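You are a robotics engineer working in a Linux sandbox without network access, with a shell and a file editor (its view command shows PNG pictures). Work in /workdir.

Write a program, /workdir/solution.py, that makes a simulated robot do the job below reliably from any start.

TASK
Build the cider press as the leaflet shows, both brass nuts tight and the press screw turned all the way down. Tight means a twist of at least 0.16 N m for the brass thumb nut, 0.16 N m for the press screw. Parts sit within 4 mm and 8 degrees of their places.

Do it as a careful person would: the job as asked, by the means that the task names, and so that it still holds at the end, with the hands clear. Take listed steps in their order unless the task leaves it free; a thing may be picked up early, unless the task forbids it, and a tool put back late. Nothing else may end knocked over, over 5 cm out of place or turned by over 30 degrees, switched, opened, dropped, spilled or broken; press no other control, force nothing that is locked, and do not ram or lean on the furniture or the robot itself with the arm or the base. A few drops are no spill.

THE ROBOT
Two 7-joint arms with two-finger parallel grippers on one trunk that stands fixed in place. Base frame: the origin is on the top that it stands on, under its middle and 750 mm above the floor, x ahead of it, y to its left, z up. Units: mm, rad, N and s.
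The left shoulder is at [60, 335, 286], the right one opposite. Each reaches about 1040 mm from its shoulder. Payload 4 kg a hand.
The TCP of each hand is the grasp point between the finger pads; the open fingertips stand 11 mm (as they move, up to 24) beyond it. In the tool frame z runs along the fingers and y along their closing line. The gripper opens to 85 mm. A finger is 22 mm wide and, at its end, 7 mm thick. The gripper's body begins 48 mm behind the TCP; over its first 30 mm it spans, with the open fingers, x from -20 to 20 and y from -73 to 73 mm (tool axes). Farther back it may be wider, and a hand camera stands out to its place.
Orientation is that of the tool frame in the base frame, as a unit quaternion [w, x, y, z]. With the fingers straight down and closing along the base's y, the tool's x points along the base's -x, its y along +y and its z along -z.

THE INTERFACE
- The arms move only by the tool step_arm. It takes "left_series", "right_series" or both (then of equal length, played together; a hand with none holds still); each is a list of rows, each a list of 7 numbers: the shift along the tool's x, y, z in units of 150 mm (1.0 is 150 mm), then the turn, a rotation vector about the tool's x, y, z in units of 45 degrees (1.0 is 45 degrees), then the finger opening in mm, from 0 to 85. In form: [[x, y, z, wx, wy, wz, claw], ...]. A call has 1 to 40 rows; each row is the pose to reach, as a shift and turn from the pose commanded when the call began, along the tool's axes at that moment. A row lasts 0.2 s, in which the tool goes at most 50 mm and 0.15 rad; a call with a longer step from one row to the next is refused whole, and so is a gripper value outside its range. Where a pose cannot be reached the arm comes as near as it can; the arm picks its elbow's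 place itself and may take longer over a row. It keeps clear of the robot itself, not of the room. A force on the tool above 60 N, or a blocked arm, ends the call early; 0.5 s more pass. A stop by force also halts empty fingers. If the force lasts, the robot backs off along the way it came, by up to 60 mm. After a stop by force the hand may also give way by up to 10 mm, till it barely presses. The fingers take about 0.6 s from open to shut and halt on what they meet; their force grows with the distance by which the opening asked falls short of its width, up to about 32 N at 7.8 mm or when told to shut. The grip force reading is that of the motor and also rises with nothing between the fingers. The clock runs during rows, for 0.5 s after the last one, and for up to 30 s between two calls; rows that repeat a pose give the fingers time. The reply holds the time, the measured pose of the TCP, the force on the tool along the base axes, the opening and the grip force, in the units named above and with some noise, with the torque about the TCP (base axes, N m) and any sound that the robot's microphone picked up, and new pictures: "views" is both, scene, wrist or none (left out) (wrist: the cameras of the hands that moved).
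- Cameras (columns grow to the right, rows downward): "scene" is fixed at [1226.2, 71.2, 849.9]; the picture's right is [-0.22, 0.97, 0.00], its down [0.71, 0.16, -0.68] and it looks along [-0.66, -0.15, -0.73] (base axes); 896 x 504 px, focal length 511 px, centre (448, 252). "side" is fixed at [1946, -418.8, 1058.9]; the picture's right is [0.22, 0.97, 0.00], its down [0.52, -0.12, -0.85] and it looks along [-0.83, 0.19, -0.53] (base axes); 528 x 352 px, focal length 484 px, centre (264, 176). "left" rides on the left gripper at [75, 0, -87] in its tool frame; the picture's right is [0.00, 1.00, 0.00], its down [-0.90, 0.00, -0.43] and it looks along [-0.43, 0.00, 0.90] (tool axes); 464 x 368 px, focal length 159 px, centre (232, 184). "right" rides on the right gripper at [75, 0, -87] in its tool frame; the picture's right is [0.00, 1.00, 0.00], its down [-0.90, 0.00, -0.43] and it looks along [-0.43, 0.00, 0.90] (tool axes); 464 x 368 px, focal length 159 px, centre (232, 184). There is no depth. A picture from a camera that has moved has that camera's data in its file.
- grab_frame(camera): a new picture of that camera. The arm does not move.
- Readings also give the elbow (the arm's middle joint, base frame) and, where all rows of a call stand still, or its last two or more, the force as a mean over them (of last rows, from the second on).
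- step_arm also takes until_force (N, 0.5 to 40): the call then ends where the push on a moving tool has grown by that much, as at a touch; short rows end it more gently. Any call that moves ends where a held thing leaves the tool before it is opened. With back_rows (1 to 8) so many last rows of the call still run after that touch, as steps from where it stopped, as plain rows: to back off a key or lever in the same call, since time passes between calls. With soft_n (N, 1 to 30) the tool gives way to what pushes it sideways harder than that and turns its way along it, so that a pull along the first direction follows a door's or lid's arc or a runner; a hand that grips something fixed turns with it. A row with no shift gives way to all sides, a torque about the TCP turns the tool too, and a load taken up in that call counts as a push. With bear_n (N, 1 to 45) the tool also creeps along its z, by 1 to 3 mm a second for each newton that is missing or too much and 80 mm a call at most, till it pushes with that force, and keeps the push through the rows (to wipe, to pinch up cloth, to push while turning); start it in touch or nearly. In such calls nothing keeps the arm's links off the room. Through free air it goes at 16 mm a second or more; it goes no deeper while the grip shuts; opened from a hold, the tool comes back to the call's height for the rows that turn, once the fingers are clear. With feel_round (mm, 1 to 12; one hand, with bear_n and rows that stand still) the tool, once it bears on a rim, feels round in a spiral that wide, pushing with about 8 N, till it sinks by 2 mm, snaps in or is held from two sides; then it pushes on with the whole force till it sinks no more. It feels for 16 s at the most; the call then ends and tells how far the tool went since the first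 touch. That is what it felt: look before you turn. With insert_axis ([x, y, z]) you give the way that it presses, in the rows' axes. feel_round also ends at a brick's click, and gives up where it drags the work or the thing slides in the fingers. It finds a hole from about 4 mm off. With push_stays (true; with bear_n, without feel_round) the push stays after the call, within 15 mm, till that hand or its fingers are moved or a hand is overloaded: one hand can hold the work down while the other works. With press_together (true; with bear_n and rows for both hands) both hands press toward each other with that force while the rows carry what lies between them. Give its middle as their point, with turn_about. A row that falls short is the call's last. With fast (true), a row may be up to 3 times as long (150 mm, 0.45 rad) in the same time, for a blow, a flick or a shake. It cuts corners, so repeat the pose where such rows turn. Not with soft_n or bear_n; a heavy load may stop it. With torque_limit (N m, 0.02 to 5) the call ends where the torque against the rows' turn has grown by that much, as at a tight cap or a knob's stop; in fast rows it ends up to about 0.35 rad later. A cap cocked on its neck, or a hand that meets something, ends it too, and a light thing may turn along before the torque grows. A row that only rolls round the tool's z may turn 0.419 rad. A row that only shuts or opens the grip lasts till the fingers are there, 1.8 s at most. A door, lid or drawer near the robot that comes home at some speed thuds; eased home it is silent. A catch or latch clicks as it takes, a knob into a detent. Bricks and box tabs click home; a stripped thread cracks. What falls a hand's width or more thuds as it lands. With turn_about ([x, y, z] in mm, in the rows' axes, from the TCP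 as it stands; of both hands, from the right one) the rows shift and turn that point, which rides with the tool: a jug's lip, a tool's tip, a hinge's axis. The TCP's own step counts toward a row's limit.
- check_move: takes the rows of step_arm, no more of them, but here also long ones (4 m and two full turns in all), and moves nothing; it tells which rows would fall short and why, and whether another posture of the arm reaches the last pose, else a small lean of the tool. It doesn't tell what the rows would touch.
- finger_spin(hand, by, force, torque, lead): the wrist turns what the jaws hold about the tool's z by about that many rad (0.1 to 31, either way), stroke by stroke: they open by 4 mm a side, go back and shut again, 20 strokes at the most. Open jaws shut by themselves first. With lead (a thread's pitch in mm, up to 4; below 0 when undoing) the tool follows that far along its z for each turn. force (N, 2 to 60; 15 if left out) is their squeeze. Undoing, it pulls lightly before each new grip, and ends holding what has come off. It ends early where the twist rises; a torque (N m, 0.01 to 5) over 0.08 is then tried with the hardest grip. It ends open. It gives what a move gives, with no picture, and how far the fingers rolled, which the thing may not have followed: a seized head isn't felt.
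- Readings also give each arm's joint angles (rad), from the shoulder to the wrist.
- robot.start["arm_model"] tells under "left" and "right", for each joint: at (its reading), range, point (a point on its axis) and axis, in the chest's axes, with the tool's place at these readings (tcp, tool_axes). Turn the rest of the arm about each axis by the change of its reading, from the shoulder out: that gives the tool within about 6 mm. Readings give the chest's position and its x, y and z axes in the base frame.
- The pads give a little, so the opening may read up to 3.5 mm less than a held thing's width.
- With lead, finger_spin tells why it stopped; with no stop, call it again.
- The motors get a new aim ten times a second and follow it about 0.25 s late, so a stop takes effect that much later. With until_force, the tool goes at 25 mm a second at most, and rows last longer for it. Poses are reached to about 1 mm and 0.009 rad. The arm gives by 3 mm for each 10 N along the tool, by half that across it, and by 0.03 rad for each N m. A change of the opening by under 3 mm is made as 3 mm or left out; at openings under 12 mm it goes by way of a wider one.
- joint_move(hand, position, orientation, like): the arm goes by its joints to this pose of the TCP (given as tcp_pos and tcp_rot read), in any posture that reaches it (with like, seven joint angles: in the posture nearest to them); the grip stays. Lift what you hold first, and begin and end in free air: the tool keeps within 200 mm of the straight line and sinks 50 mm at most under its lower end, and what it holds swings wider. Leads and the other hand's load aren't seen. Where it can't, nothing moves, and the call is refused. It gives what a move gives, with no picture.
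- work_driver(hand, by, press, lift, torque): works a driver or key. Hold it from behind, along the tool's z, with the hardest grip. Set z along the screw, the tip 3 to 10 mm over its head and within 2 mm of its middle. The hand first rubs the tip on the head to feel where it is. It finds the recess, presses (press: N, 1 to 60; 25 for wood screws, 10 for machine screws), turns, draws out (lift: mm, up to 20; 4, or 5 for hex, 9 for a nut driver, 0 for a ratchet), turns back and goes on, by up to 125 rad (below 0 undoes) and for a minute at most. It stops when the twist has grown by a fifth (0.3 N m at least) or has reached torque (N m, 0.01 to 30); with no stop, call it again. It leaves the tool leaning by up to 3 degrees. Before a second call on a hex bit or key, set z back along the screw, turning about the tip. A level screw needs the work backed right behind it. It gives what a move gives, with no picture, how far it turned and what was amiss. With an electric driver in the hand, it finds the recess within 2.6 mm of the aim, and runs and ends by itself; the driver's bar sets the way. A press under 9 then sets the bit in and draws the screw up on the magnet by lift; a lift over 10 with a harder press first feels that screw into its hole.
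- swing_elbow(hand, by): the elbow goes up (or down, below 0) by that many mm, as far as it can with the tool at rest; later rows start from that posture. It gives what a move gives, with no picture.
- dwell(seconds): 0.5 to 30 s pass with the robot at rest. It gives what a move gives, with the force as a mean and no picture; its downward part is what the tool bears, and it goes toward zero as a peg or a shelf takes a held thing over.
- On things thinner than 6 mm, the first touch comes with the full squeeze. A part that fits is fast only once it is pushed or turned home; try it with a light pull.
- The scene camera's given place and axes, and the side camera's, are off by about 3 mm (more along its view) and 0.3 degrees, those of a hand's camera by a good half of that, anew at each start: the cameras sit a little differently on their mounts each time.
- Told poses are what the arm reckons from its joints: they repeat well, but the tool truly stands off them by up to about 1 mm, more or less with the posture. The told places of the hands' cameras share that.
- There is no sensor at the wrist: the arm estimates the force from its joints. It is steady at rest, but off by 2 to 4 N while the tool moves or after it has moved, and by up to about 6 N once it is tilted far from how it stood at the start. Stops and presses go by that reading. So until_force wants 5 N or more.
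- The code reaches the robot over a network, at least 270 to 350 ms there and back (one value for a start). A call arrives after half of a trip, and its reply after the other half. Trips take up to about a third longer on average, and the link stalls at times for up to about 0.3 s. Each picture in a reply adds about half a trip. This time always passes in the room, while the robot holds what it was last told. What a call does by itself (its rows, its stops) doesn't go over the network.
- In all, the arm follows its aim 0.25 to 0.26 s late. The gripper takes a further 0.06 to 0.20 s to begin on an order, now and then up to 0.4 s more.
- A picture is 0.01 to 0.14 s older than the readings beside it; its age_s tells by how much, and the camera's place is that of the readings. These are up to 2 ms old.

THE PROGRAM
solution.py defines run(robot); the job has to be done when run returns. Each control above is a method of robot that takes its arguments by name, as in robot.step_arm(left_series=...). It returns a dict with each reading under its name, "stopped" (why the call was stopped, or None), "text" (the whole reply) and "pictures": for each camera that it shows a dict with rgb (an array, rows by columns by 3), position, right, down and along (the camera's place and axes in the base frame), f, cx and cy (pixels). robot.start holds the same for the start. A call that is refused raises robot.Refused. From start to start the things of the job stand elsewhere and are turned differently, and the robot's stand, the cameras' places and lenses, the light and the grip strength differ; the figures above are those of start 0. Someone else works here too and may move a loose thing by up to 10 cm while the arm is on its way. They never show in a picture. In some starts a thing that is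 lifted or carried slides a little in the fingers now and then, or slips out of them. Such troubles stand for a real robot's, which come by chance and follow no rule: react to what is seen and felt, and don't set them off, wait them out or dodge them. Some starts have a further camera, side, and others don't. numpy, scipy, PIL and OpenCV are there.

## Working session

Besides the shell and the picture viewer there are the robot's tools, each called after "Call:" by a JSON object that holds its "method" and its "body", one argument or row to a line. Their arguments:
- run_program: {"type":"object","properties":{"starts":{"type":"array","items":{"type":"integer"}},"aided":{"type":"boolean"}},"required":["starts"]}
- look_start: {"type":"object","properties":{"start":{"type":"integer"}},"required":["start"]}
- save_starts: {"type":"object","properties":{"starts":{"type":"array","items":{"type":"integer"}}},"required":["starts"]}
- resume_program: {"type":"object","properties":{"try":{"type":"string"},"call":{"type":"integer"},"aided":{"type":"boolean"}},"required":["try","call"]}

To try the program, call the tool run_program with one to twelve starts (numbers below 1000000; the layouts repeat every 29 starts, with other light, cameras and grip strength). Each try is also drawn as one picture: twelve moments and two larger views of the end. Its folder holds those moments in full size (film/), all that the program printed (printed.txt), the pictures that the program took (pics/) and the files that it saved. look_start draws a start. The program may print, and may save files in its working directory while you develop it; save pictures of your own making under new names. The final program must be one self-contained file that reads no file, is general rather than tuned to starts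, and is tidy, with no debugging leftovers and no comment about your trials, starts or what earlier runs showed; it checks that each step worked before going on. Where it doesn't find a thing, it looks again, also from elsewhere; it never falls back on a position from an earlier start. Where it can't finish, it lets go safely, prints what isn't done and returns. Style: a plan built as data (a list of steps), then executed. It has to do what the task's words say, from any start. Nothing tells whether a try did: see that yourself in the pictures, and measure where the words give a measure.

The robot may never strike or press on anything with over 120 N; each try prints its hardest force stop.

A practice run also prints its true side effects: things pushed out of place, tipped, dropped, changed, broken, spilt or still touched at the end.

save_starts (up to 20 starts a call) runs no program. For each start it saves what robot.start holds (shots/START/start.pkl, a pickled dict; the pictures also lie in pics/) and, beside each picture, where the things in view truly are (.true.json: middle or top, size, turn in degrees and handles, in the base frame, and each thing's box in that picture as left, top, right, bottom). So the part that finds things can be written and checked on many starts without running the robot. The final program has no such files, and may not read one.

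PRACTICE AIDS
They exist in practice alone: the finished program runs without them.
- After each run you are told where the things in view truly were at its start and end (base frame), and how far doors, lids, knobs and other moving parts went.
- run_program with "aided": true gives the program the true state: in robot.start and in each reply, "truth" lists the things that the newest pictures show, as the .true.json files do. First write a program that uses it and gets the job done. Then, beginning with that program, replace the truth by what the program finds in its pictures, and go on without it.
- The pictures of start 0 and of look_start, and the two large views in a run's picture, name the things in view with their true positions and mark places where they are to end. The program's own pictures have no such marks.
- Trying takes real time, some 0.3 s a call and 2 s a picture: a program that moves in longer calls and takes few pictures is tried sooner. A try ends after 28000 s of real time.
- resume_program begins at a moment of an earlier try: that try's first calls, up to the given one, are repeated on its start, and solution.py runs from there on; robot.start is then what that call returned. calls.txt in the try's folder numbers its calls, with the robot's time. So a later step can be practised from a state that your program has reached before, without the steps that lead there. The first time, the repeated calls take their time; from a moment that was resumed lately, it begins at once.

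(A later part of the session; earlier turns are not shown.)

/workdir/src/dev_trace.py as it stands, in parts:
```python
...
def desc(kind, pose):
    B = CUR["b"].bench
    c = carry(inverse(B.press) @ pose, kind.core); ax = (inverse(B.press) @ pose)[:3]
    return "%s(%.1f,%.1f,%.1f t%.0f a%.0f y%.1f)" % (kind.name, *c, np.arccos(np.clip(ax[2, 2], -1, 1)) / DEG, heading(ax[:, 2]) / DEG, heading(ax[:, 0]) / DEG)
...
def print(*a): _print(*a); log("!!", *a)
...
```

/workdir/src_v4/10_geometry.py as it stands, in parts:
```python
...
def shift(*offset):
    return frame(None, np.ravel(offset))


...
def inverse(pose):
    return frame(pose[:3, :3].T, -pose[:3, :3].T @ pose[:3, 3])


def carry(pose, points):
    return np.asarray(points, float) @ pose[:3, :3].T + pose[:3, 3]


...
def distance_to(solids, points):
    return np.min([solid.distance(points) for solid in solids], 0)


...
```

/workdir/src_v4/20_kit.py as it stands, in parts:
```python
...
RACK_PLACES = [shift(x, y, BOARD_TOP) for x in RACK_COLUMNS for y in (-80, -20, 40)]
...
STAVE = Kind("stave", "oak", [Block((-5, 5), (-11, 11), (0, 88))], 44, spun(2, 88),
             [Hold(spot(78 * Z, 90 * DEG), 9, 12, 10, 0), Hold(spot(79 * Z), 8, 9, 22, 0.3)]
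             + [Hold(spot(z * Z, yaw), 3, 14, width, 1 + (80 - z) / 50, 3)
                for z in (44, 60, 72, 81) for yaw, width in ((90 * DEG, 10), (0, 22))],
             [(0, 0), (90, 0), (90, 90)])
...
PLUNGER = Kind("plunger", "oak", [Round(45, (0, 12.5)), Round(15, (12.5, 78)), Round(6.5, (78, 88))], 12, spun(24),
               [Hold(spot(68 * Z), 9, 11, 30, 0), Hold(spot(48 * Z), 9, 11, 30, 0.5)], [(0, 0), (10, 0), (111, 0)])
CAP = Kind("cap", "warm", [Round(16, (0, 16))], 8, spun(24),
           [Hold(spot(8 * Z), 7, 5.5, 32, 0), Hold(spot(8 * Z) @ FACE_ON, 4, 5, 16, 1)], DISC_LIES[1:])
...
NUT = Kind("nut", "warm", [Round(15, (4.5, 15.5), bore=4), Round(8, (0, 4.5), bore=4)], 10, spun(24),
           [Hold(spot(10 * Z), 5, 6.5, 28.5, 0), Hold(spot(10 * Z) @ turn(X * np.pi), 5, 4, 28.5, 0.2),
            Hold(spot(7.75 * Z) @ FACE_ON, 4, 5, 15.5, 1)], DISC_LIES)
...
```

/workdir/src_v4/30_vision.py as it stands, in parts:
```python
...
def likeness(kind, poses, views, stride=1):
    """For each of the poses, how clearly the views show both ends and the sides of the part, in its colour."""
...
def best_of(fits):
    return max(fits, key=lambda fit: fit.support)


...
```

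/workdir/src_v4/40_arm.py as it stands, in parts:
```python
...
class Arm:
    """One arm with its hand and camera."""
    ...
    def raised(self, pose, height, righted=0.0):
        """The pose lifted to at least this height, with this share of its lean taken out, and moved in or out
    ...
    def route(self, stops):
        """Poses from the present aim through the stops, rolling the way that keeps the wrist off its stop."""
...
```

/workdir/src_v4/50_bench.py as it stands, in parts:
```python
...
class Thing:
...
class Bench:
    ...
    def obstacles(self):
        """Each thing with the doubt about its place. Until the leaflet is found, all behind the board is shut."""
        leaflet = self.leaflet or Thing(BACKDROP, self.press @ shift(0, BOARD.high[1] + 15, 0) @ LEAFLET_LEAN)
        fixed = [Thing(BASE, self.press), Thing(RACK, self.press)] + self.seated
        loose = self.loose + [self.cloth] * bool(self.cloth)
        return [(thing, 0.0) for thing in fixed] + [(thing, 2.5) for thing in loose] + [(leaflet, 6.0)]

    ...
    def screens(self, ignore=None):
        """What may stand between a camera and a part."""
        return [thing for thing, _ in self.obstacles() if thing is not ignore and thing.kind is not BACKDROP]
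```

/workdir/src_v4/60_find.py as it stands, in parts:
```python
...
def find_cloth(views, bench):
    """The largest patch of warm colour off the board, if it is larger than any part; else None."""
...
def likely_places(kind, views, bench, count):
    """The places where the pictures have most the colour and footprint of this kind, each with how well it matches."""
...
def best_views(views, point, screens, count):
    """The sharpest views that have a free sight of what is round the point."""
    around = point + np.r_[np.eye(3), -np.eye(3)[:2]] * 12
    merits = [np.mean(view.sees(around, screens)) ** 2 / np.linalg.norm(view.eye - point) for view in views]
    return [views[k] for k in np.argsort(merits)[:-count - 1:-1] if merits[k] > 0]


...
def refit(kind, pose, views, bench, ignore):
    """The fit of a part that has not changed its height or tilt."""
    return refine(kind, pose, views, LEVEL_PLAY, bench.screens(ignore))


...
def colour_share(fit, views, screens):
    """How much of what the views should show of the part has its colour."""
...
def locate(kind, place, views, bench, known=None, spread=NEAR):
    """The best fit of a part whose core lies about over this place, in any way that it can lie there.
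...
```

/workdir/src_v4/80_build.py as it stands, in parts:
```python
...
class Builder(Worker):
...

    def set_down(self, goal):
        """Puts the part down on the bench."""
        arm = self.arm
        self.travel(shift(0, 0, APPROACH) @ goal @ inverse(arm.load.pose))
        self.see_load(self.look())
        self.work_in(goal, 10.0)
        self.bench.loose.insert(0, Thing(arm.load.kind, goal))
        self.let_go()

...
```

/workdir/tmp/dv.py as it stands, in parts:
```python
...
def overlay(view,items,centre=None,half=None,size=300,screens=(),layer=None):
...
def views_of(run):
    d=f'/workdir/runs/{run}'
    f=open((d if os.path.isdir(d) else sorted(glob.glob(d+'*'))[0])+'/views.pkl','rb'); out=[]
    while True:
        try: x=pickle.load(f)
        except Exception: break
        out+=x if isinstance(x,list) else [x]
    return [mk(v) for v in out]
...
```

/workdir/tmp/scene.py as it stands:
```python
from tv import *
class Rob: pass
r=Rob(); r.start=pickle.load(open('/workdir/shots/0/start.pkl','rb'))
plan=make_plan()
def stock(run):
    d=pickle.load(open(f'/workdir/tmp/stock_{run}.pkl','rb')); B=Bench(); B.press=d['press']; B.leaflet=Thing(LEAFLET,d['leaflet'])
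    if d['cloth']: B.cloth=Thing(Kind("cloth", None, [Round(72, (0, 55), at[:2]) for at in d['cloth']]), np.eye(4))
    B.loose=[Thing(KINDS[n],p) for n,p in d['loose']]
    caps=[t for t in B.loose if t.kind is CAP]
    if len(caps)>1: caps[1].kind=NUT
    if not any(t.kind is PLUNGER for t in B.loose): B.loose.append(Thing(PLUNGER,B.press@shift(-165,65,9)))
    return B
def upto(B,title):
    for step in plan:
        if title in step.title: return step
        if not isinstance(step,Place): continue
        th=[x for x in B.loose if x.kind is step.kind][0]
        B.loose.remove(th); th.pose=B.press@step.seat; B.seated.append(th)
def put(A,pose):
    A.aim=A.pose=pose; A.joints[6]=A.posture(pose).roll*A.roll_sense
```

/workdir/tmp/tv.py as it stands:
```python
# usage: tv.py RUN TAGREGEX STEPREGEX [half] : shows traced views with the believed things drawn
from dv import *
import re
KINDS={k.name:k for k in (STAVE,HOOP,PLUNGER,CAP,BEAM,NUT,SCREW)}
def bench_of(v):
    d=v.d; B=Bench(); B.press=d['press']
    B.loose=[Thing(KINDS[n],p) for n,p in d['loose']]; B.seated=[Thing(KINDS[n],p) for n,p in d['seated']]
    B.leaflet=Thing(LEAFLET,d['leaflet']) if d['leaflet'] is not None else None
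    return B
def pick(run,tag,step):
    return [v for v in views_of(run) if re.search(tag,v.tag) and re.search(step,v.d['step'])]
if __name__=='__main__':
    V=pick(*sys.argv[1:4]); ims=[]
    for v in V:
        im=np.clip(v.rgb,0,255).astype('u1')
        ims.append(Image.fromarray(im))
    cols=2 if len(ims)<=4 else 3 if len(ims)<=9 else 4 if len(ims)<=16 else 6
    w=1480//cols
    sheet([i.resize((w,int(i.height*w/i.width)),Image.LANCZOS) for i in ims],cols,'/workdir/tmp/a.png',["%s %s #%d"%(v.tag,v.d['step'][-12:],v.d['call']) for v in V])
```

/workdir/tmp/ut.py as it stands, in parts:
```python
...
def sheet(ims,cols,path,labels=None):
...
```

```bash
cd /workdir && f(){ grep -v "^    off" runs/027_start$1/log.txt | cut -c1-${3:-175} | sed -n "$2"; }; echo 12; f 12 '1,/STOCK/p' 330;  f 12 '/== put the cap/,/== put nut 1/p'
```

```text
12
FIT left [484.25  82.     0.     0.     0.   785.08] [-1.23  0.76  3.49  4.33 -2.96 -1.12]
FIT right [483.97  81.46   0.     0.     0.   789.52] [-2.25 -0.41  3.33 -4.03  3.04 -3.56]
  locate leads 17 hoop(289.0,63.0,17.0 t0 a150 y0.5) 0.64 10.5s
  locate leads 17 beam(265.4,-62.8,18.0 t0 a-1 y-0.3) 0.71 11.5s
  locate leads 17 plunger(-164.9,66.1,21.0 t0 a-65 y-80.6) 0.49 15.7s
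  locate leads 17 screw(-153.8,-32.2,34.4 t90 a15 y105.0) 0.47 17.2s
  locate leads 17 nut(330.1,-120.9,19.0 t0 a47 y-58.0) 0.65 6.9s
  locate leads 17 cap(329.5,-120.4,17.0 t0 a6 y-59.2) 0.41 3.6s
  locate leads 17 nut(275.1,-143.3,19.0 t0 a-62 y34.1) 0.55 3.5s
  locate leads 17 cap(276.9,-144.4,17.0 t0 a-104 y-59.8) 0.39 3.6s
  locate leads 17 nut(-251.9,14.9,33.5 t44 a180 y-0.0) 0.42 4.7s
  locate leads 17 cap(-220.9,-6.9,32.3 t52 a-180 y-180.0) 0.41 4.1s
  locate leads 17 nut(-255.7,15.3,29.7 t44 a180 y142.2) 0.39 3.9s
  locate leads 17 cap(-254.5,6.5,27.2 t44 a-179 y180.0) 0.36 2.5s
  locate leads 17 nut(-300.9,16.2,25.0 t40 a179 y175.1) 0.44 2.6s
  locate leads 17 cap(-288.3,10.9,35.9 t43 a-179 y159.5) 0.32 2.5s
  locate leads 17 nut(-254.5,15.0,30.5 t44 a180 y-180.0) 0.34 2.8s
  locate leads 17 cap(-254.2,6.2,27.6 t44 a-180 y-180.0) 0.32 2.8s
  locate leads 17 nut(-338.7,15.0,26.9 t34 a-179 y-180.0) 0.33 2.7s
  locate leads 17 cap(-337.0,13.1,33.0 t40 a175 y-160.9) 0.28 2.2s
  locate look_closer 3 nut(274.8,-144.0,19.0 t0 a55 y90.9) 0.70 1.7s
  locate look_closer 3 cap(274.4,-143.8,17.0 t0 a-111 y-26.9) 0.43 1.8s
  locate look_closer 3 nut(-310.7,16.2,38.4 t55 a180 y-180.0) 0.30 2.1s
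  locate look_closer 3 cap(-297.0,4.8,32.4 t60 a180 y170.3) 0.39 1.8s
STOCK 308s 12 cap(-297.0,4.8,32.4 t60 a180 y170.3) nut(274.8,-144.0,19.0 t0 a55 y90.9) nut(330.1,-120.9,19.0 t0 a47 y-58.0) screw(-153.8,-32.2,34.4 t90 a15 y105.0) plunger(-164.9,66.1,21.0 t0 a-65 y-80.6) beam(265.4,-62.8,18.0 t0 a-1 y-0.3) hoop(289.0,63.0,17.0 t0 a150 y0.5) leaflet True cloth True
== put the cap on the plunger  #286 1203s
  locate examine 2 nut(-291.8,9.5,39.9 t60 a-0 y0.0) 0.33 1.3s
  locate examine 2 cap(-315.3,18.6,34.2 t68 a180 y-136.4) 0.28 1.3s
  locate examine 2 nut(274.8,-144.0,19.0 t0 a-55 y90.9) 0.59 1.5s
  locate examine 2 cap(274.4,-144.3,17.0 t0 a-155 y-89.5) 0.31 1.1s
  locate examine 2 nut(329.8,-121.6,19.0 t0 a109 y-95.6) 0.64 1.4s
  locate examine 2 cap(329.4,-121.4,17.0 t0 a-176 y-0.1) 0.39 1.2s
!! put the cap on the plunger: no cap was found
  locate leads 4 nut(-341.7,34.6,32.5 t62 a180 y-131.3) 0.27 33.0s
  locate look_closer 3 nut(-358.2,44.9,31.7 t59 a-180 y153.2) 0.30 2.1s
  locate look_closer 3 cap(-352.8,42.5,35.1 t58 a180 y-180.0) 0.25 1.9s
  locate leads 9 nut(47.2,-143.7,19.0 t0 a106 y153.8) 0.41 2.3s
  locate leads 9 cap(46.4,-144.3,17.0 t0 a119 y154.0) 0.69 2.3s
STOCK 168s 0 cap(46.4,-144.3,17.0 t0 a119 y154.0) nut(274.8,-144.0,19.0 t0 a-55 y90.9) nut(329.8,-121.6,19.0 t0 a109 y-95.6) screw(-153.8,-32.2,34.4 t90 a15 y105.0) beam(265.4
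== put the cap on the plunger  #355 1443s
  locate examine 2 nut(45.5,-145.1,19.0 t0 a-71 y153.1) 0.45 1.1s
  locate examine 2 cap(45.5,-145.4,17.0 t0 a93 y64.5) 0.58 1.2s
  plan left w32 tip [-0.   0.   2.5] lean 0/0 ease 1.00/1.00 -> cap(0.0,0.0,128.0 t0 a0 y-0.0) 1.5s
  take_hold cap sup 0.67 d [-0.03 -0.61  0.  ] [ 0. -0. -0.] 1
  width 32.0
  see_load cap sup 0.46 d [0.86 0.03 0.  ] [-0.    0.01 -0.  ] 1
  see_load cap sup 0.46 d [0.87 0.03 0.  ] [-0.    0.02 -0.  ] 1
  see_guide plunger sup 0.45 d [-0.13 -0.05  0.  ] [ 0. -0. -0.] 1
  feel touch [ -0.07   0.12 120.1 ] left 6.1 F [-1.1, -1.5, 2.0]
  see_seated cap sup 0.43 d [-0.1   0.53  0.  ] [ 0.01 -0.04  0.  ] 1
== put the beam on the posts  #376 1519s
  locate examine 2 beam(265.2,-62.9,18.0 t0 a172 y179.8) 0.71 2.0s
  plan left w34 tip [0.  0.  2.5] lean 0/0 ease 0.86/1.00 -> beam(0.0,0.0,160.0 t0 a0 y-180.0) 0.2s
  take_hold beam sup 0.70 d [-0.03  0.22 -0.  ] [-0.    0.    0.04] 1
  width 33.9
   #388 step_arm t=1015.0 stopped in row 4 (left hand): the held thing left the tool; the commanded pose is now the measured one
!! put the beam on the posts: the beam slipped out of the fingers
  locate leads 4 beam(264.3,-57.8,18.0 t0 a120 y-0.1) 0.70 15.8s
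STOCK 105s 0 beam(264.3,-57.8,18.0 t0 a120 y-0.1) nut(274.8,-144.0,19.0 t0 a-55 y90.9) nut(329.8,-121.6,19.0 t0 a109 y-95.6) screw(-153.8,-32.2,34.4 t90 a15 y105.0) leaflet Tr
== put the beam on the posts  #432 1667s
  locate examine 2 beam(264.3,-57.9,18.0 t0 a162 y-0.1) 0.66 1.8s
  plan left w34 tip [0.  0.  2.5] lean 0/0 ease 0.94/1.00 -> beam(0.0,0.0,160.0 t0 a0 y-180.0) 0.1s
  take_hold beam sup 0.67 d [-0.16 -0.21  0.  ] [0.   0.   0.01] 1
  width 33.9
   #445 step_arm t=1160.2 heard: thud | stopped in row 10 (left hand): the held thing left the tool; the commanded pose is now the measured one
!! put the beam on the posts: the beam slipped out of the fingers
  locate leads 4 beam(210.9,-36.0,18.0 t0 a-137 y30.3) 0.71 18.1s
STOCK 94s 0 beam(210.9,-36.0,18.0 t0 a-137 y30.3) nut(274.8,-144.0,19.0 t0 a-55 y90.9) nut(329.8,-121.6,19.0 t0 a109 y-95.6) screw(-153.8,-32.2,34.4 t90 a15 y105.0) leaflet Tr
== put the beam on the posts  #487 1817s
  locate examine 2 beam(210.9,-36.0,18.0 t0 a-166 y30.3) 0.68 2.1s
  plan left w34 tip [0.  0.  2.5] lean 0/0 ease 1.00/1.00 -> beam(0.0,0.0,160.0 t0 a0 y-180.0) 0.1s
  take_hold beam sup 0.66 d [ 0.05 -0.12  0.  ] [ 0.   -0.   -0.06] 1
  width 33.9
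  see_load beam sup 0.34 d [-0.3  -0.11  0.  ] [ 0.   -1.05 -0.  ] 1
  see_load beam sup 0.34 d [-0.3  -0.11  0.  ] [ 0.   -1.07 -0.  ] 1
  see_guide hoop sup 0.56 d [ 0.48  0.24 -0.  ] [-0.  0. -0.] 1
  feel touch [  0.05   0.49 155.2 ] left 10.2 F [-0.2, -1.9, -3.0]
  see_seated beam sup 0.58 d [ 0.78  0.78 -0.  ] [-0.01  0.01 -0.16] 1
== put nut 1 on  #506 1900s
```

```bash
cd /workdir && sed -n '546,556p' runs/027_start75/calls.txt | cut -c1-260; grep -h "see_seated" runs/027*/log.txt runs/023*/log.txt runs/022*/log.txt | awk '$NF==1{k=$2; v[k]=v[k]" "$4} END{for(k in v) print k, v[k]}' | python -c "
import sys,numpy as np
for l in sys.stdin:
    k,*v=l.split(); v=np.sort(np.array(v,float)); print(k,len(v),v[:8],np.median(v))"; grep -h "take_hold\|see_load\|see_guide" runs/027*/log.txt runs/023*/log.txt | awk '{k=$1"_"$2; v[k]=v[k]" "$4} END{for(k in v) print k, v[k]}' | sort | python -c "
import sys,numpy as np
for l in sys.stdin:
    k,*v=l.split(); v=np.sort(np.array(v,float)); print(k,len(v),v[:6],np.median(v))"; grep -h "locate examine" runs/027*/log.txt runs/023*/log.txt | sed 's/(.*)//' | awk '{k=$4; v[k]=v[k]" "$5} END{for(k in v) print k, v[k]}' | python -c "
import sys,numpy as np
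for l in sys.stdin:
    k,*v=l.split(); v=np.sort(np.array(v,float)); print('examine',k,len(v),v[:8],np.median(v))"
```

```text
546 1746.1 s step_arm
547 1749.2 s step_arm
548 1751.0 s swing_elbow
549 1752.0 s step_arm
550 1755.8 s step_arm
551 1757.2 s step_arm
552 1758.2 s step_arm
553 1760.8 s step_arm
554 1763.4 s step_arm
555 1766.3 s step_arm
556 1768.1 s step_arm
cap 12 [0.24 0.43 0.48 0.57 0.57 0.57 0.6  0.65] 0.585
nut 48 [0.38 0.39 0.39 0.41 0.43 0.43 0.44 0.44] 0.53
beam 12 [0.38 0.46 0.47 0.49 0.52 0.53 0.58 0.59] 0.5549999999999999
plunger 13 [0.23 0.25 0.28 0.3  0.3  0.31 0.32 0.37] 0.32
hoop 12 [0.46 0.49 0.51 0.52 0.53 0.54 0.62 0.62] 0.5800000000000001
stave 170 [0.34 0.34 0.35 0.35 0.36 0.36 0.37 0.37] 0.58
screw 66 [0.07 0.08 0.1  0.11 0.12 0.12 0.12 0.13] 0.4
see_guide_beam 35 [0.26 0.29 0.37 0.39 0.39 0.41] 0.54
see_guide_hoop 12 [0.39 0.43 0.43 0.43 0.48 0.49] 0.5
see_guide_plunger 12 [0.23 0.27 0.28 0.29 0.3  0.32] 0.33999999999999997
see_load_beam 24 [0.34 0.34 0.41 0.41 0.41 0.42] 0.505
see_load_cap 24 [0.34 0.35 0.35 0.35 0.39 0.39] 0.46
see_load_hoop 24 [0.48 0.48 0.48 0.48 0.48 0.48] 0.52
see_load_nut 88 [0.19 0.19 0.33 0.34 0.34 0.34] 0.485
see_load_plunger 24 [0.35 0.36 0.39 0.39 0.39 0.39] 0.42
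see_load_screw 30 [0.2  0.25 0.27 0.27 0.27 0.27] 0.37
see_load_stave 290 [0.27 0.28 0.28 0.28 0.3  0.3 ] 0.52
take_hold_beam 15 [0.05 0.57 0.63 0.65 0.65 0.65] 0.66
take_hold_cap 12 [0.49 0.53 0.57 0.58 0.59 0.62] 0.625
take_hold_hoop 12 [0.65 0.66 0.66 0.67 0.67 0.68] 0.68
take_hold_nut 72 [0.39 0.44 0.44 0.45 0.47 0.48] 0.61
take_hold_plunger 12 [0.28 0.35 0.36 0.42 0.43 0.44] 0.445
take_hold_screw 28 [0.36 0.38 0.4  0.41 0.42 0.42] 0.51
take_hold_stave 2 [0.5  0.54] 0.52
examine cap 15 [0.28 0.31 0.39 0.45 0.46 0.48 0.53 0.53] 0.53
examine nut 64 [0.19 0.25 0.3  0.31 0.32 0.33 0.35 0.38] 0.55
examine beam 15 [0.56 0.57 0.57 0.57 0.59 0.6  0.62 0.63] 0.63
examine plunger 12 [0.34 0.37 0.38 0.38 0.41 0.44 0.47 0.48] 0.45499999999999996
examine hoop 12 [0.54 0.54 0.55 0.56 0.57 0.57 0.57 0.58] 0.57
examine stave 2 [0.58 0.63] 0.605
examine screw 17 [0.4  0.41 0.41 0.42 0.43 0.46 0.47 0.48] 0.49
```

```bash
cd /workdir/tmp && cat > t.py <<'E'
from tv import *
ims=[];lab=[]
for run in ('027_start13','027_start11','027_start19','027_start23'):
    V=pick(run,'examine|take_hold','plunger in')
    B=bench_of(V[-1]); t=[t for t in B.loose if t.kind is PLUNGER][0]
    for v in V:
        f=refit(PLUNGER,t.pose,[v],B,t)
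        ims.append(Image.fromarray(overlay(v,[(PLUNGER,t.pose)],size=490,screens=B.screens(t)))); lab.append("%s %.2f"%(v.tag,f.support))
sheet(ims[:9],3,'a.png',lab)
E
python t.py
```

```text
(no output)
```

View /workdir/tmp/a.png

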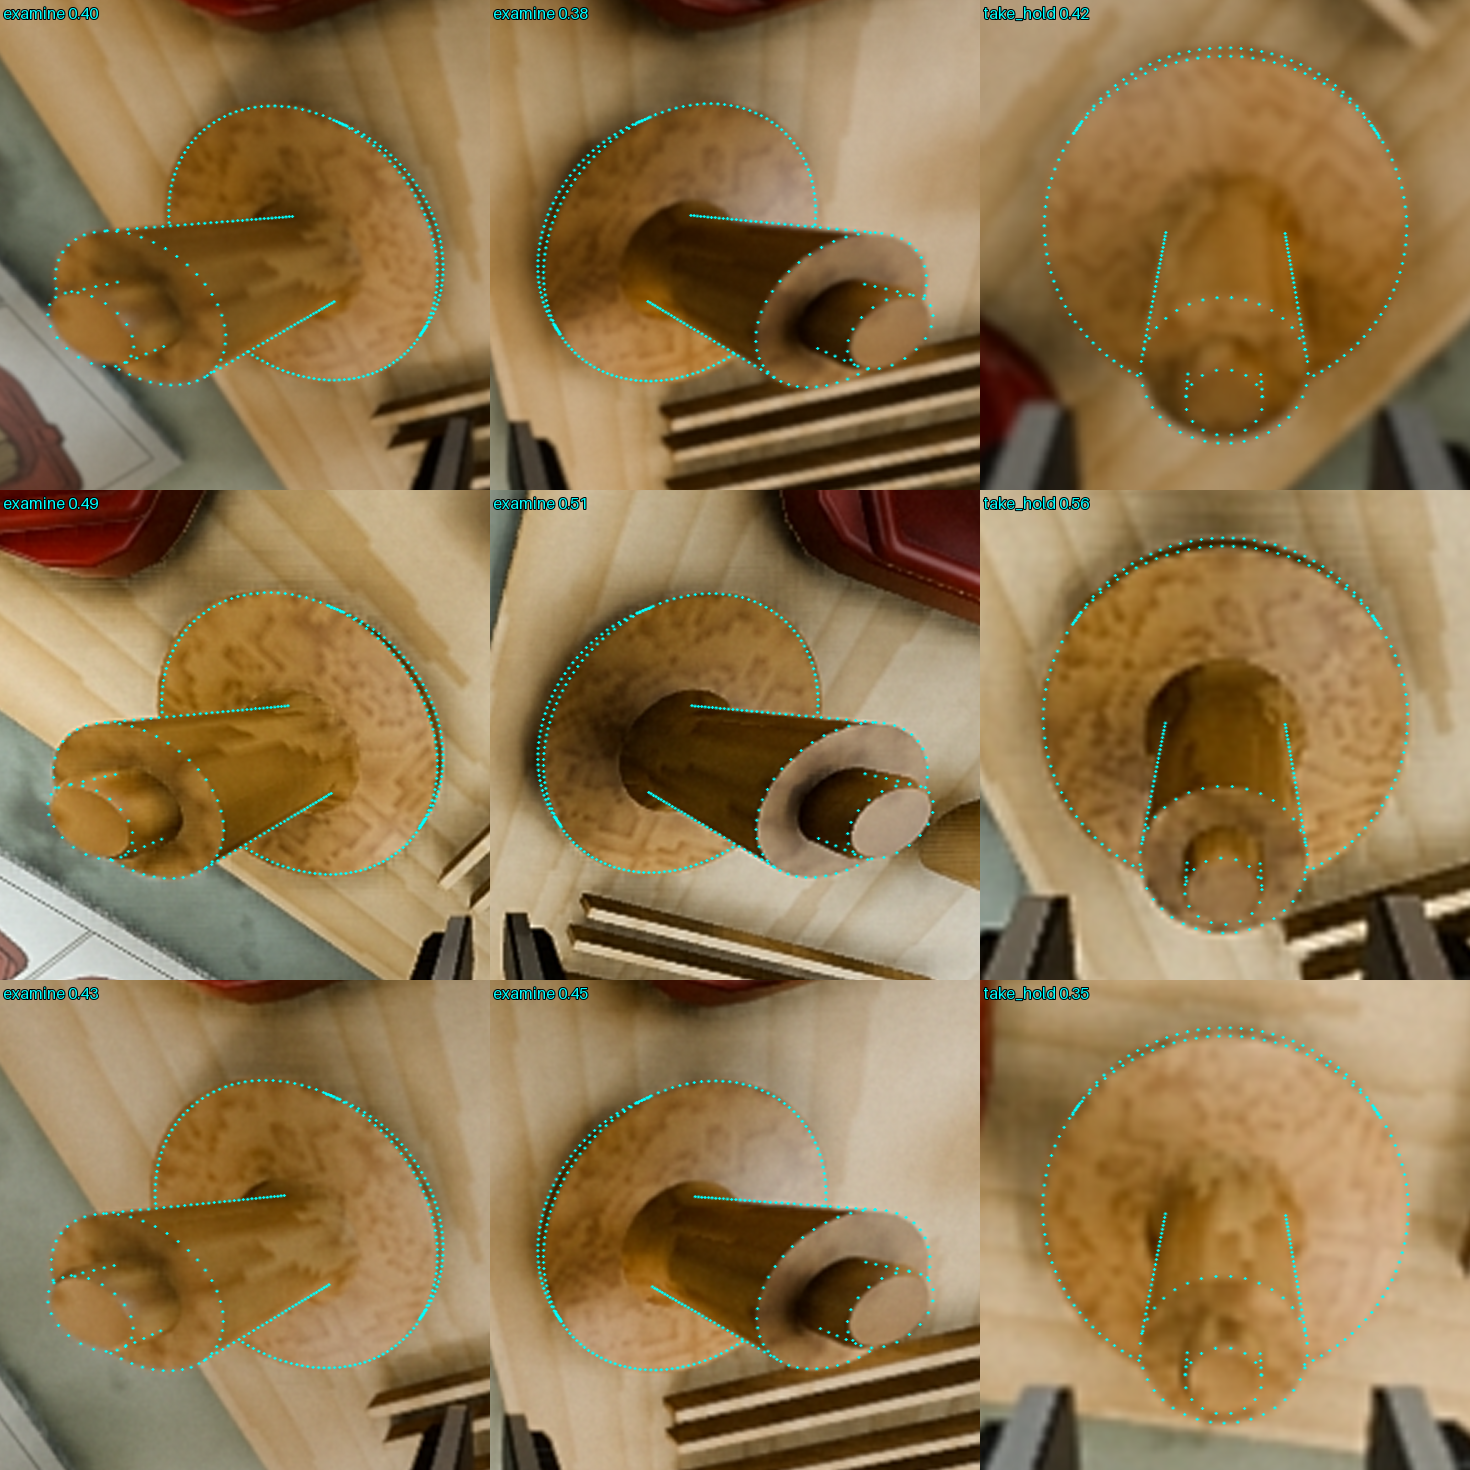

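```bash
cd /workdir/tmp && cat > t.py <<'E'
from tv import *
cv2.setNumThreads(1)
for run in sys.argv[1:]:
    V=views_of(run); S=[v for v in V if v.tag=='survey'][:9]; far=[v for v in V if v.tag=='room'][:2]; far=[v for v in far if v.d['call']<=far[0].d['call']+1]
    B=bench_of([v for v in V if v.tag=='examine'][0]); B.loose=[Thing(STAVE,B.press@p) for p in RACK_PLACES]+[t for t in B.loose if t.kind not in (STAVE,NUT,CAP)]; B.seated=[]
    for v in S+far: v.press=B.press
    B.cloth=find_cloth(S+far,B)
    print(run)
    for place,m in likely_places(NUT,S+far,B,8):
        f=best_of(locate(k,place,S,B) for k in (NUT,CAP))
        vs=best_views(S,place+25*Z,B.screens(),4)
        print("  m%.2f"%m,desc(B,f),"s%.2f like %.2f col %.2f"%(f.support,likeness(f.kind,f.pose[None],vs)[0],colour_share(f,vs,B.screens())))
E
(OMP_NUM_THREADS=1 python t.py 027_start12 027_start11 027_start13 > o1.txt & OMP_NUM_THREADS=1 python t.py 027_start75 027_start19 027_start23 > o2.txt; wait); cat o1.txt o2.txt
```

```text
027_start12
  m0.54 nut(330.2,-121.1,19.0 t0 a78 y-79.3) s0.64 like 0.53 col 0.62
  m0.53 nut(275.4,-143.7,19.0 t0 a-96 y153.4) s0.61 like 0.53 col 0.63
  m0.37 nut(-244.0,15.5,34.6 t67 a-1 y-70.5) s0.39 like 0.30 col 0.49
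  m0.34 nut(-253.8,8.5,29.4 t40 a-180 y-180.0) s0.34 like 0.28 col 0.52
  m0.34 cap(45.9,-145.0,17.0 t0 a115 y121.0) s0.54 like 0.31 col 0.27
  m0.33 cap(-277.8,7.4,40.7 t104 a-1 y-129.5) s0.37 like 0.25 col 0.55
  m0.32 nut(-338.6,13.1,26.9 t34 a179 y34.7) s0.30 like 0.20 col 0.41
  m0.30 nut(-293.2,21.1,106.4 t90 a155 y-112.8) s0.29 like 0.24 col 0.57
027_start11
  m0.77 nut(399.5,-121.8,19.0 t0 a-17 y-67.6) s0.62 like 0.63 col 0.78
  m0.67 cap(215.3,-119.2,17.0 t0 a40 y-116.2) s0.52 like 0.58 col 0.81
  m0.54 nut(311.4,-151.8,19.0 t0 a93 y158.0) s0.64 like 0.48 col 0.58
  m0.33 cap(-259.1,49.3,26.6 t58 a180 y180.0) s0.25 like 0.16 col 0.52
  m0.32 nut(-175.6,21.4,35.5 t66 a86 y128.5) s0.39 like 0.17 col 0.79
  m0.29 nut(-229.9,13.3,30.5 t44 a180 y0.0) s0.32 like 0.28 col 0.61
  m0.29 cap(-257.3,-82.6,100.3 t90 a-89 y-179.4) s0.32 like 0.35 col 0.71
  m0.28 cap(-176.4,-31.9,78.0 t47 a-179 y-171.6) s0.29 like 0.16 col 0.35
027_start13
  m0.66 nut(398.7,-59.1,19.0 t0 a-101 y-22.6) s0.60 like 0.61 col 0.77
  m0.57 cap(210.2,-113.5,17.0 t0 a7 y180.0) s0.58 like 0.71 col 0.84
  m0.39 nut(-259.5,50.4,24.7 t105 a-3 y-127.8) s0.22 like 0.20 col 0.68
  m0.39 nut(-220.5,45.6,24.1 t52 a179 y139.6) s0.24 like 0.17 col 0.73
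  m0.38 nut(112.7,-153.5,19.0 t0 a44 y63.8) s0.57 like 0.49 col 0.56
  m0.38 nut(-329.6,31.7,107.7 t78 a-180 y-180.0) s0.35 like 0.37 col 0.69
  m0.37 nut(-176.3,-49.7,41.0 t98 a91 y-54.1) s0.20 like 0.21 col 0.46
  m0.37 cap(-283.2,35.7,115.7 t93 a-180 y-0.1) s0.29 like 0.26 col 0.69
027_start75
  m0.71 nut(428.2,-118.9,10.0 t0 a58 y158.1) s0.68 like 0.60 col 0.58
  m0.50 cap(196.8,-160.0,15.2 t30 a-94 y175.9) s0.59 like 0.55 col 0.60
  m0.40 nut(115.6,-152.1,19.0 t0 a-19 y157.6) s0.60 like 0.46 col 0.45
  m0.28 nut(-321.0,9.8,36.2 t94 a-1 y179.6) s0.37 like 0.23 col 0.37
  m0.25 cap(-259.2,16.7,33.4 t132 a0 y180.0) s0.25 like 0.17 col 0.47
  m0.24 cap(-118.6,26.2,42.5 t50 a-3 y7.0) s0.19 like 0.14 col 0.27
  m0.23 nut(-221.1,43.8,24.8 t64 a180 y168.6) s0.22 like 0.19 col 0.41
  m0.23 nut(-127.3,74.4,36.9 t99 a-150 y101.3) s0.23 like 0.14 col 0.48
027_start19
  m0.72 nut(422.7,-134.3,10.0 t0 a160 y158.3) s0.67 like 0.63 col 0.67
  m0.55 nut(142.7,-11.9,19.0 t0 a-7 y-111.6) s0.72 like 0.51 col 0.73
  m0.52 cap(64.1,-163.8,14.3 t27 a-90 y-23.6) s0.71 like 0.60 col 0.63
  m0.47 nut(-92.9,-123.5,24.7 t73 a-107 y-32.8) s0.21 like 0.19 col 0.71
  m0.39 cap(-258.9,48.5,25.1 t87 a-1 y-1.4) s0.25 like 0.19 col 0.57
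  m0.37 nut(-217.8,33.2,26.0 t53 a180 y-139.1) s0.21 like 0.20 col 0.66
  m0.37 nut(-330.3,22.4,103.8 t78 a-180 y179.9) s0.33 like 0.36 col 0.65
  m0.34 cap(-292.1,19.6,101.1 t67 a-180 y-180.0) s0.28 like 0.24 col 0.66
027_start23
  m0.78 nut(397.1,-17.3,19.0 t0 a-89 y158.9) s0.64 like 0.65 col 0.71
  m0.61 nut(225.0,-141.2,19.0 t0 a-5 y-180.0) s0.56 like 0.50 col 0.58
  m0.35 cap(-173.2,-29.6,78.6 t52 a-179 y173.2) s0.13 like 0.16 col 0.24
  m0.35 cap(-258.9,15.1,33.6 t132 a0 y180.0) s0.25 like 0.19 col 0.54
  m0.34 cap(174.0,-119.4,20.2 t12 a-5 y68.3) s0.50 like 0.39 col 0.45
  m0.31 nut(-321.4,10.6,36.4 t95 a-2 y179.7) s0.33 like 0.27 col 0.49
  m0.31 nut(-216.8,44.7,24.6 t116 a-1 y-179.9) s0.21 like 0.18 col 0.52
  m0.28 cap(322.4,81.4,29.7 t75 a28 y14.7) s0.25 like 0.20 col 0.34
```

```bash
cd /workdir && for s in 75 19; do grep -v "^    off" runs/027_start$s/log.txt | grep -B6 -A5 "route h" | cut -c1-170; echo; done; grep -B3 -A4 "stave slipped" runs/027_start75/log.txt | cut -c1-200;  grep -B3 -A4 "nut slipped" runs/027_start23/log.txt | cut -c1-200; grep -c "feel touch" runs/027*/log.txt; grep -h "^    off" runs/027*/log.txt | wc -l
```

```text
  plan left w28 tip [ 1.94 -7.24 11.54] lean 47/47 ease 1.00/1.00 -> nut(210.0,-70.0,19.0 t0 a0 y75.0) 0.1s
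  take_hold nut sup 0.53 d [ 0.32 -0.75  0.34] [-0. -0.  0.] 1
  width 30.0
  see_load nut sup 0.50 d [ 0.16 -0.09  0.02] [0.   0.19 0.  ] 1
  see_load nut sup 0.51 d [ 0.16 -0.09  0.03] [0.   0.23 0.  ] 1
  feel touch [209.42 -70.2    9.06] left 6.1 F [-1.5, -0.7, -0.7]
    route h140 ease 0.80 room -2.3
  locate examine 2 nut(209.0,-70.5,19.0 t0 a46 y-67.4) 0.56 1.1s
  plan left w28 tip [ 0.  -0.   3.5] lean 0/0 ease 0.99/1.00 -> nut(86.0,-0.0,182.5 t0 a0 y-30.0) 0.1s
  take_hold nut sup 0.61 d [ 0.32 -0.39  0.  ] [ 0.  0. -0.] 1
  width 29.7
  see_load nut sup 0.49 d [-0.67 -0.07  0.  ] [-0.   -0.22 -0.  ] 1

  plan left w28 tip [ 5.3  -5.3  11.54] lean 47/47 ease 0.82/1.00 -> nut(210.0,-70.0,19.0 t0 a0 y45.0) 0.2s
  take_hold nut sup 0.52 d [ 0.27 -0.24  0.29] [-0.  0.  0.] 1
  width 28.1
  see_load nut sup 0.54 d [-1.39 -0.01  0.02] [-0.   0.2  0. ] 1
  see_load nut sup 0.54 d [-1.39 -0.01  0.02] [-0.   0.2  0. ] 1
  feel touch [210.05 -70.5    7.7 ] left 4.7 F [-2.0, 0.3, -1.9]
    route h140 ease 0.79 room -2.6
  locate examine 2 nut(210.3,-70.1,19.0 t0 a-38 y68.0) 0.52 1.5s
  plan left w28 tip [0.  0.  3.5] lean 0/0 ease 0.98/1.00 -> nut(86.0,-0.0,182.5 t0 a0 y-105.0) 0.1s
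  take_hold nut sup 0.68 d [-0.32  0.11 -0.  ] [-0. -0. -0.] 1
  width 28.1
  see_load nut sup 0.44 d [-1.34  0.08 -0.  ] [ 0.   -0.12 -0.  ] 1

  plan left w10 tip [-0.   -1.17 60.71] lean 10/10 ease 1.00/1.00 -> stave(-51.2,13.7,71.0 t0 a0 y-15.0) 0.3s
  width 10.0
   #172 step_arm t=450.0 heard: thud | stopped in row 10 (left hand): the held thing left the tool; the commanded pose is now the measured one
!! set stave 9: the stave slipped out of the fingers
  locate leads 4 stave(-364.4,-20.7,53.0 t0 a-106 y2.1) 0.55 15.3s
  locate look_closer 3 stave(-364.9,-21.0,53.0 t0 a6 y0.5) 0.46 1.2s
  locate leads 4 stave(-142.4,-67.6,20.0 t90 a117 y-153.0) 0.55 14.9s
  locate look_closer 3 stave(-142.1,-68.1,20.0 t90 a117 y-153.1) 0.65 1.4s
  take_hold nut sup 0.49 d [-0.49  0.19 -0.  ] [-0. -0.  0.] 1
  width 27.6
   #344 step_arm t=874.5 heard: thud | stopped in row 6 (left hand): the held thing left the tool; the commanded pose is now the measured one
!! put nut 1 on: the nut slipped out of the fingers
  locate leads 4 nut(204.5,-57.0,19.0 t0 a-60 y-143.7) 0.61 25.6s
STOCK 113s 0 nut(204.5,-57.0,19.0 t0 a-60 y-143.7) nut(397.2,-17.3,19.0 t0 a-104 y30.2) screw(-165.0,-69.7,62.0 t0 a-108 y0.2) leaflet True cloth True
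== put nut 1 on  #385 1528s
  locate examine 2 nut(204.6,-57.4,19.0 t0 a136 y68.2) 0.59 1.2s
runs/027_start11/log.txt:24
runs/027_start12/log.txt:24
runs/027_start13/log.txt:22
runs/027_start19/log.txt:23
runs/027_start23/log.txt:22
runs/027_start75/log.txt:25
42
```

```bash
cd /workdir/tmp && sed -n 1,60p dry.py
```

```text
# dry run of planning and routes with an ideal arm and perfect sight
from scene import *
import types
class Refused(Exception): pass
r.Refused=Refused
STAT=[]
class DV:
    def __init__(s,pose): s.eye=carry(pose,CAMERA_PLACE)
def j5(arm,poses):
    p=arm.posture(poses); out=p.wrist-arm.shoulder; n=unit(np.cross(Z,out)); d=np.cross(n,unit(p.wrist-p.elbow)); t=poses[...,:3,2]
    return np.arctan2((t*n).sum(-1),(t*d).sum(-1))
def play(self,poses,views="none",**o):
    P=np.array([self.aim]+list(poses)); p=self.posture(P)
    e=self.ease(P); b=CUR['b']
    roll=np.unwrap(p.roll); a5=np.unwrap(j5(self,P))
    room=b.bench.room(self.body(P,self.opening,self.load)) if CUR.get('travel') else 99
    er=b.bench.room(self.body(P[[0,-1]],self.opening,self.load)) if CUR.get('travel') else 99
    STAT.append(dict(endroom=er,step=CUR.get('title'),side=self.side,travel=CUR.get('travel'),ease=e.min(),ends=min(e[0],e[-1]),bend=p.bend.min(),j5=np.abs(a5).max(),j7=np.abs(roll).max(),lean=p.lean.min(),length=p.length.max(),room=room,rows=len(P),
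        rate=max(np.abs(np.diff(roll)).max(),np.abs(np.diff(a5)).max())))
    put(self,P[-1]); self.width=self.load.width if self.load else CUR.get('w') if self.opening==0 and CUR.get('w') else self.opening
    self.elbow=self.posture(self.pose).elbow
    return False
Arm.play=play; Arm.look=lambda self,press: DV(self.pose); Arm.is_tangled=lambda s: False; Arm.lift_elbow=lambda s: None
CUR={}
_travel=Worker.travel
def travel(self,goal):
    CUR['travel']=True; t=time.time()
    try: _travel(self,goal)
    finally: CUR['travel']=False; CUR['t']=CUR.get('t',0)+time.time()-t
Worker.travel=travel
G=globals()
import dv,tv,scene
def setall(n,f):
    for m in (dv,tv,scene): setattr(m,n,f)
    G[n]=f
setall('locate',lambda kind,place,views,bench,known=None,**k: Fit(kind,known.pose,0.6 if kind is known.kind else 0.1))
setall('refit',lambda kind,pose,*a: Fit(kind,pose,0.6))
Builder.see_load=lambda s,v: None; Builder.see_guide=lambda s,k,v: np.eye(4); Builder.check_seat=lambda s,t: None
def work_in(s,goal,low): s.arm.creep(goal@inverse(s.arm.load.pose)); return True
Builder.work_in=work_in
_th=Builder.take_hold
def take_hold(s,thing,tr):
    CUR['w']=tr.width; CUR.setdefault('plans',[]).append(re.sub(r'\.\d| y[-\d.]+','',desc(s.bench,thing))+' %s w%.0f z%.1f %.0f/%.0f e%.2f/%.2f'%(tr.arm.side[0],tr.width,carry(tr.grasp,(0,0,fingertip(tr.width)))[2],angle_between((thing.pose@tr.grasp)[:3,2],-Z)/DEG,angle_between((tr.goal@tr.grasp)[:3,2],-Z)/DEG,tr.arm.ease(thing.pose@tr.grasp),tr.arm.ease(tr.goal@tr.grasp)))
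    try: _th(s,thing,tr)
    finally: CUR['w']=None
Builder.take_hold=take_hold
_drag=Builder.drag
def drag(s,thing,arm,hand,step): CUR['plans'].append(re.sub(r'\.\d| y[-\d.]+','',desc(s.bench,thing))+' DRAG%.0f'%np.linalg.norm(step[:3,3])); _drag(s,thing,arm,hand,step)
Builder.drag=drag
def builder(B):
    b=CUR['b']=Builder(r,plan); b.bench=B
    for a in b.arms: put(a,a.home); a.opening=a.width=24.
    return b
def bad(s): return s['ease']<min(s['ends'],0)-0.15 or s['room']<min(0.5,s['endroom']-.5) or s['j5']>2.3 or s['j7']>2.95 or s['bend']<0.25
def show(s): print('     BAD',' '.join('%s %.2f'%(k,s[k]) for k in 'travel ease ends bend j5 j7 lean length room endroom'.split()))
def do(b,step,verbose=True):
    CUR['title']=step.title; CUR['plans']=[]; n=len(STAT); t=time.time(); ok=True
    try: b.place(step)
    except Trouble as e: print('   TROUBLE',step.title,e,desc(b.bench,CUR['only']) if 'only' in CUR else ''); ok=False
    B=[s for s in STAT[n:] if bad(s)]
```

```bash
cd /workdir/tmp && cat > t.py <<'E'
from tv import *
from scene import r,put
for run in ('027_start75','027_start19'):
    V=views_of(run); i=[k for k,v in enumerate(V) if v.tag=='set_down' and 'nut' in v.d['step']][0]
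    v,w=V[i],V[i+1]; B=bench_of(w); arm=Arm(r,'left')
    nut=B.loose[0]; hand=nut.pose@inverse(v.d['load'][1]); start=hand@shift(0,0,-45)
    put(arm,start); arm.width=arm.opening=36.; goal=w.hand[0]
    def parts(p):
        body=arm.body([p],36.)
        return [(t.kind.name,round((distance_to(t.kind.solids,carry(inverse(t.pose),body[:,:3]))-body[:,3]).min()-d,1)) for t,d in B.obstacles() if (distance_to(t.kind.solids,carry(inverse(t.pose),body[:,:3]))-body[:,3]).min()-d<8]
    print(run,'start',parts(start),'goal',parts(goal),carry(inverse(B.press),start[:3,3]),carry(inverse(B.press),goal[:3,3]))
    for h in (140,220):
      for rt in (0,1):
        stops=[arm.raised(start,h,rt),arm.raised(goal,h,rt),goal]
        print(h,rt,[parts(p) for p in arm.route(stops) if parts(p)])
E
python t.py
```

```text
027_start75 start [('base', np.float64(-3.9)), ('stave', np.float64(1.9)), ('hoop', np.float64(-5.7))] goal [] [167.47 -70.    67.65] [168.99 -80.37  58.9 ]
140 0 [[('base', np.float64(-3.9)), ('beam', np.float64(-1.9))], [('base', np.float64(-1.9)), ('beam', np.float64(-3.1))], [('base', np.float64(3.4))]]
140 1 [[('base', np.float64(-2.2)), ('hoop', np.float64(3.5)), ('beam', np.float64(7.9))], [('base', np.float64(-0.1)), ('hoop', np.float64(7.0)), ('beam', np.float64(1.8))], [('base', np.float64(2.7)), ('beam', np.float64(-2.4))], [('base', np.float64(7.9)), ('beam', np.float64(-0.9))], [('beam', np.float64(4.8))]]
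220 0 [[('base', np.float64(-2.9)), ('beam', np.float64(-4.0))], [('base', np.float64(-1.9)), ('beam', np.float64(1.9))]]
220 1 [[('base', np.float64(-2.2)), ('beam', np.float64(2.3))], [('base', np.float64(0.7)), ('beam', np.float64(-3.0))], [('base', np.float64(4.7)), ('beam', np.float64(-1.8))], [('beam', np.float64(5.6))]]
027_start19 start [('base', np.float64(-3.9)), ('stave', np.float64(1.9)), ('hoop', np.float64(-5.7))] goal [] [167.26 -70.    66.76] [168.59 -80.99  59.4 ]
140 0 [[('base', np.float64(-3.9)), ('hoop', np.float64(8.0)), ('beam', np.float64(-1.6))], [('base', np.float64(-1.9)), ('beam', np.float64(-3.1))], [('base', np.float64(3.6))]]
140 1 [[('base', np.float64(-2.0)), ('hoop', np.float64(3.5)), ('beam', np.float64(7.6))], [('base', np.float64(0.5)), ('hoop', np.float64(7.6)), ('beam', np.float64(0.8))], [('base', np.float64(4.7)), ('beam', np.float64(-2.9))], [('beam', np.float64(1.8))], [('beam', np.float64(7.8))]]
220 0 [[('base', np.float64(-3.0)), ('beam', np.float64(-4.0))], [('base', np.float64(-1.9)), ('beam', np.float64(1.8))]]
220 1 [[('base', np.float64(-2.0)), ('beam', np.float64(1.1))], [('base', np.float64(2.4)), ('beam', np.float64(-3.7))], [('base', np.float64(5.8)), ('beam', np.float64(0.1))]]
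```

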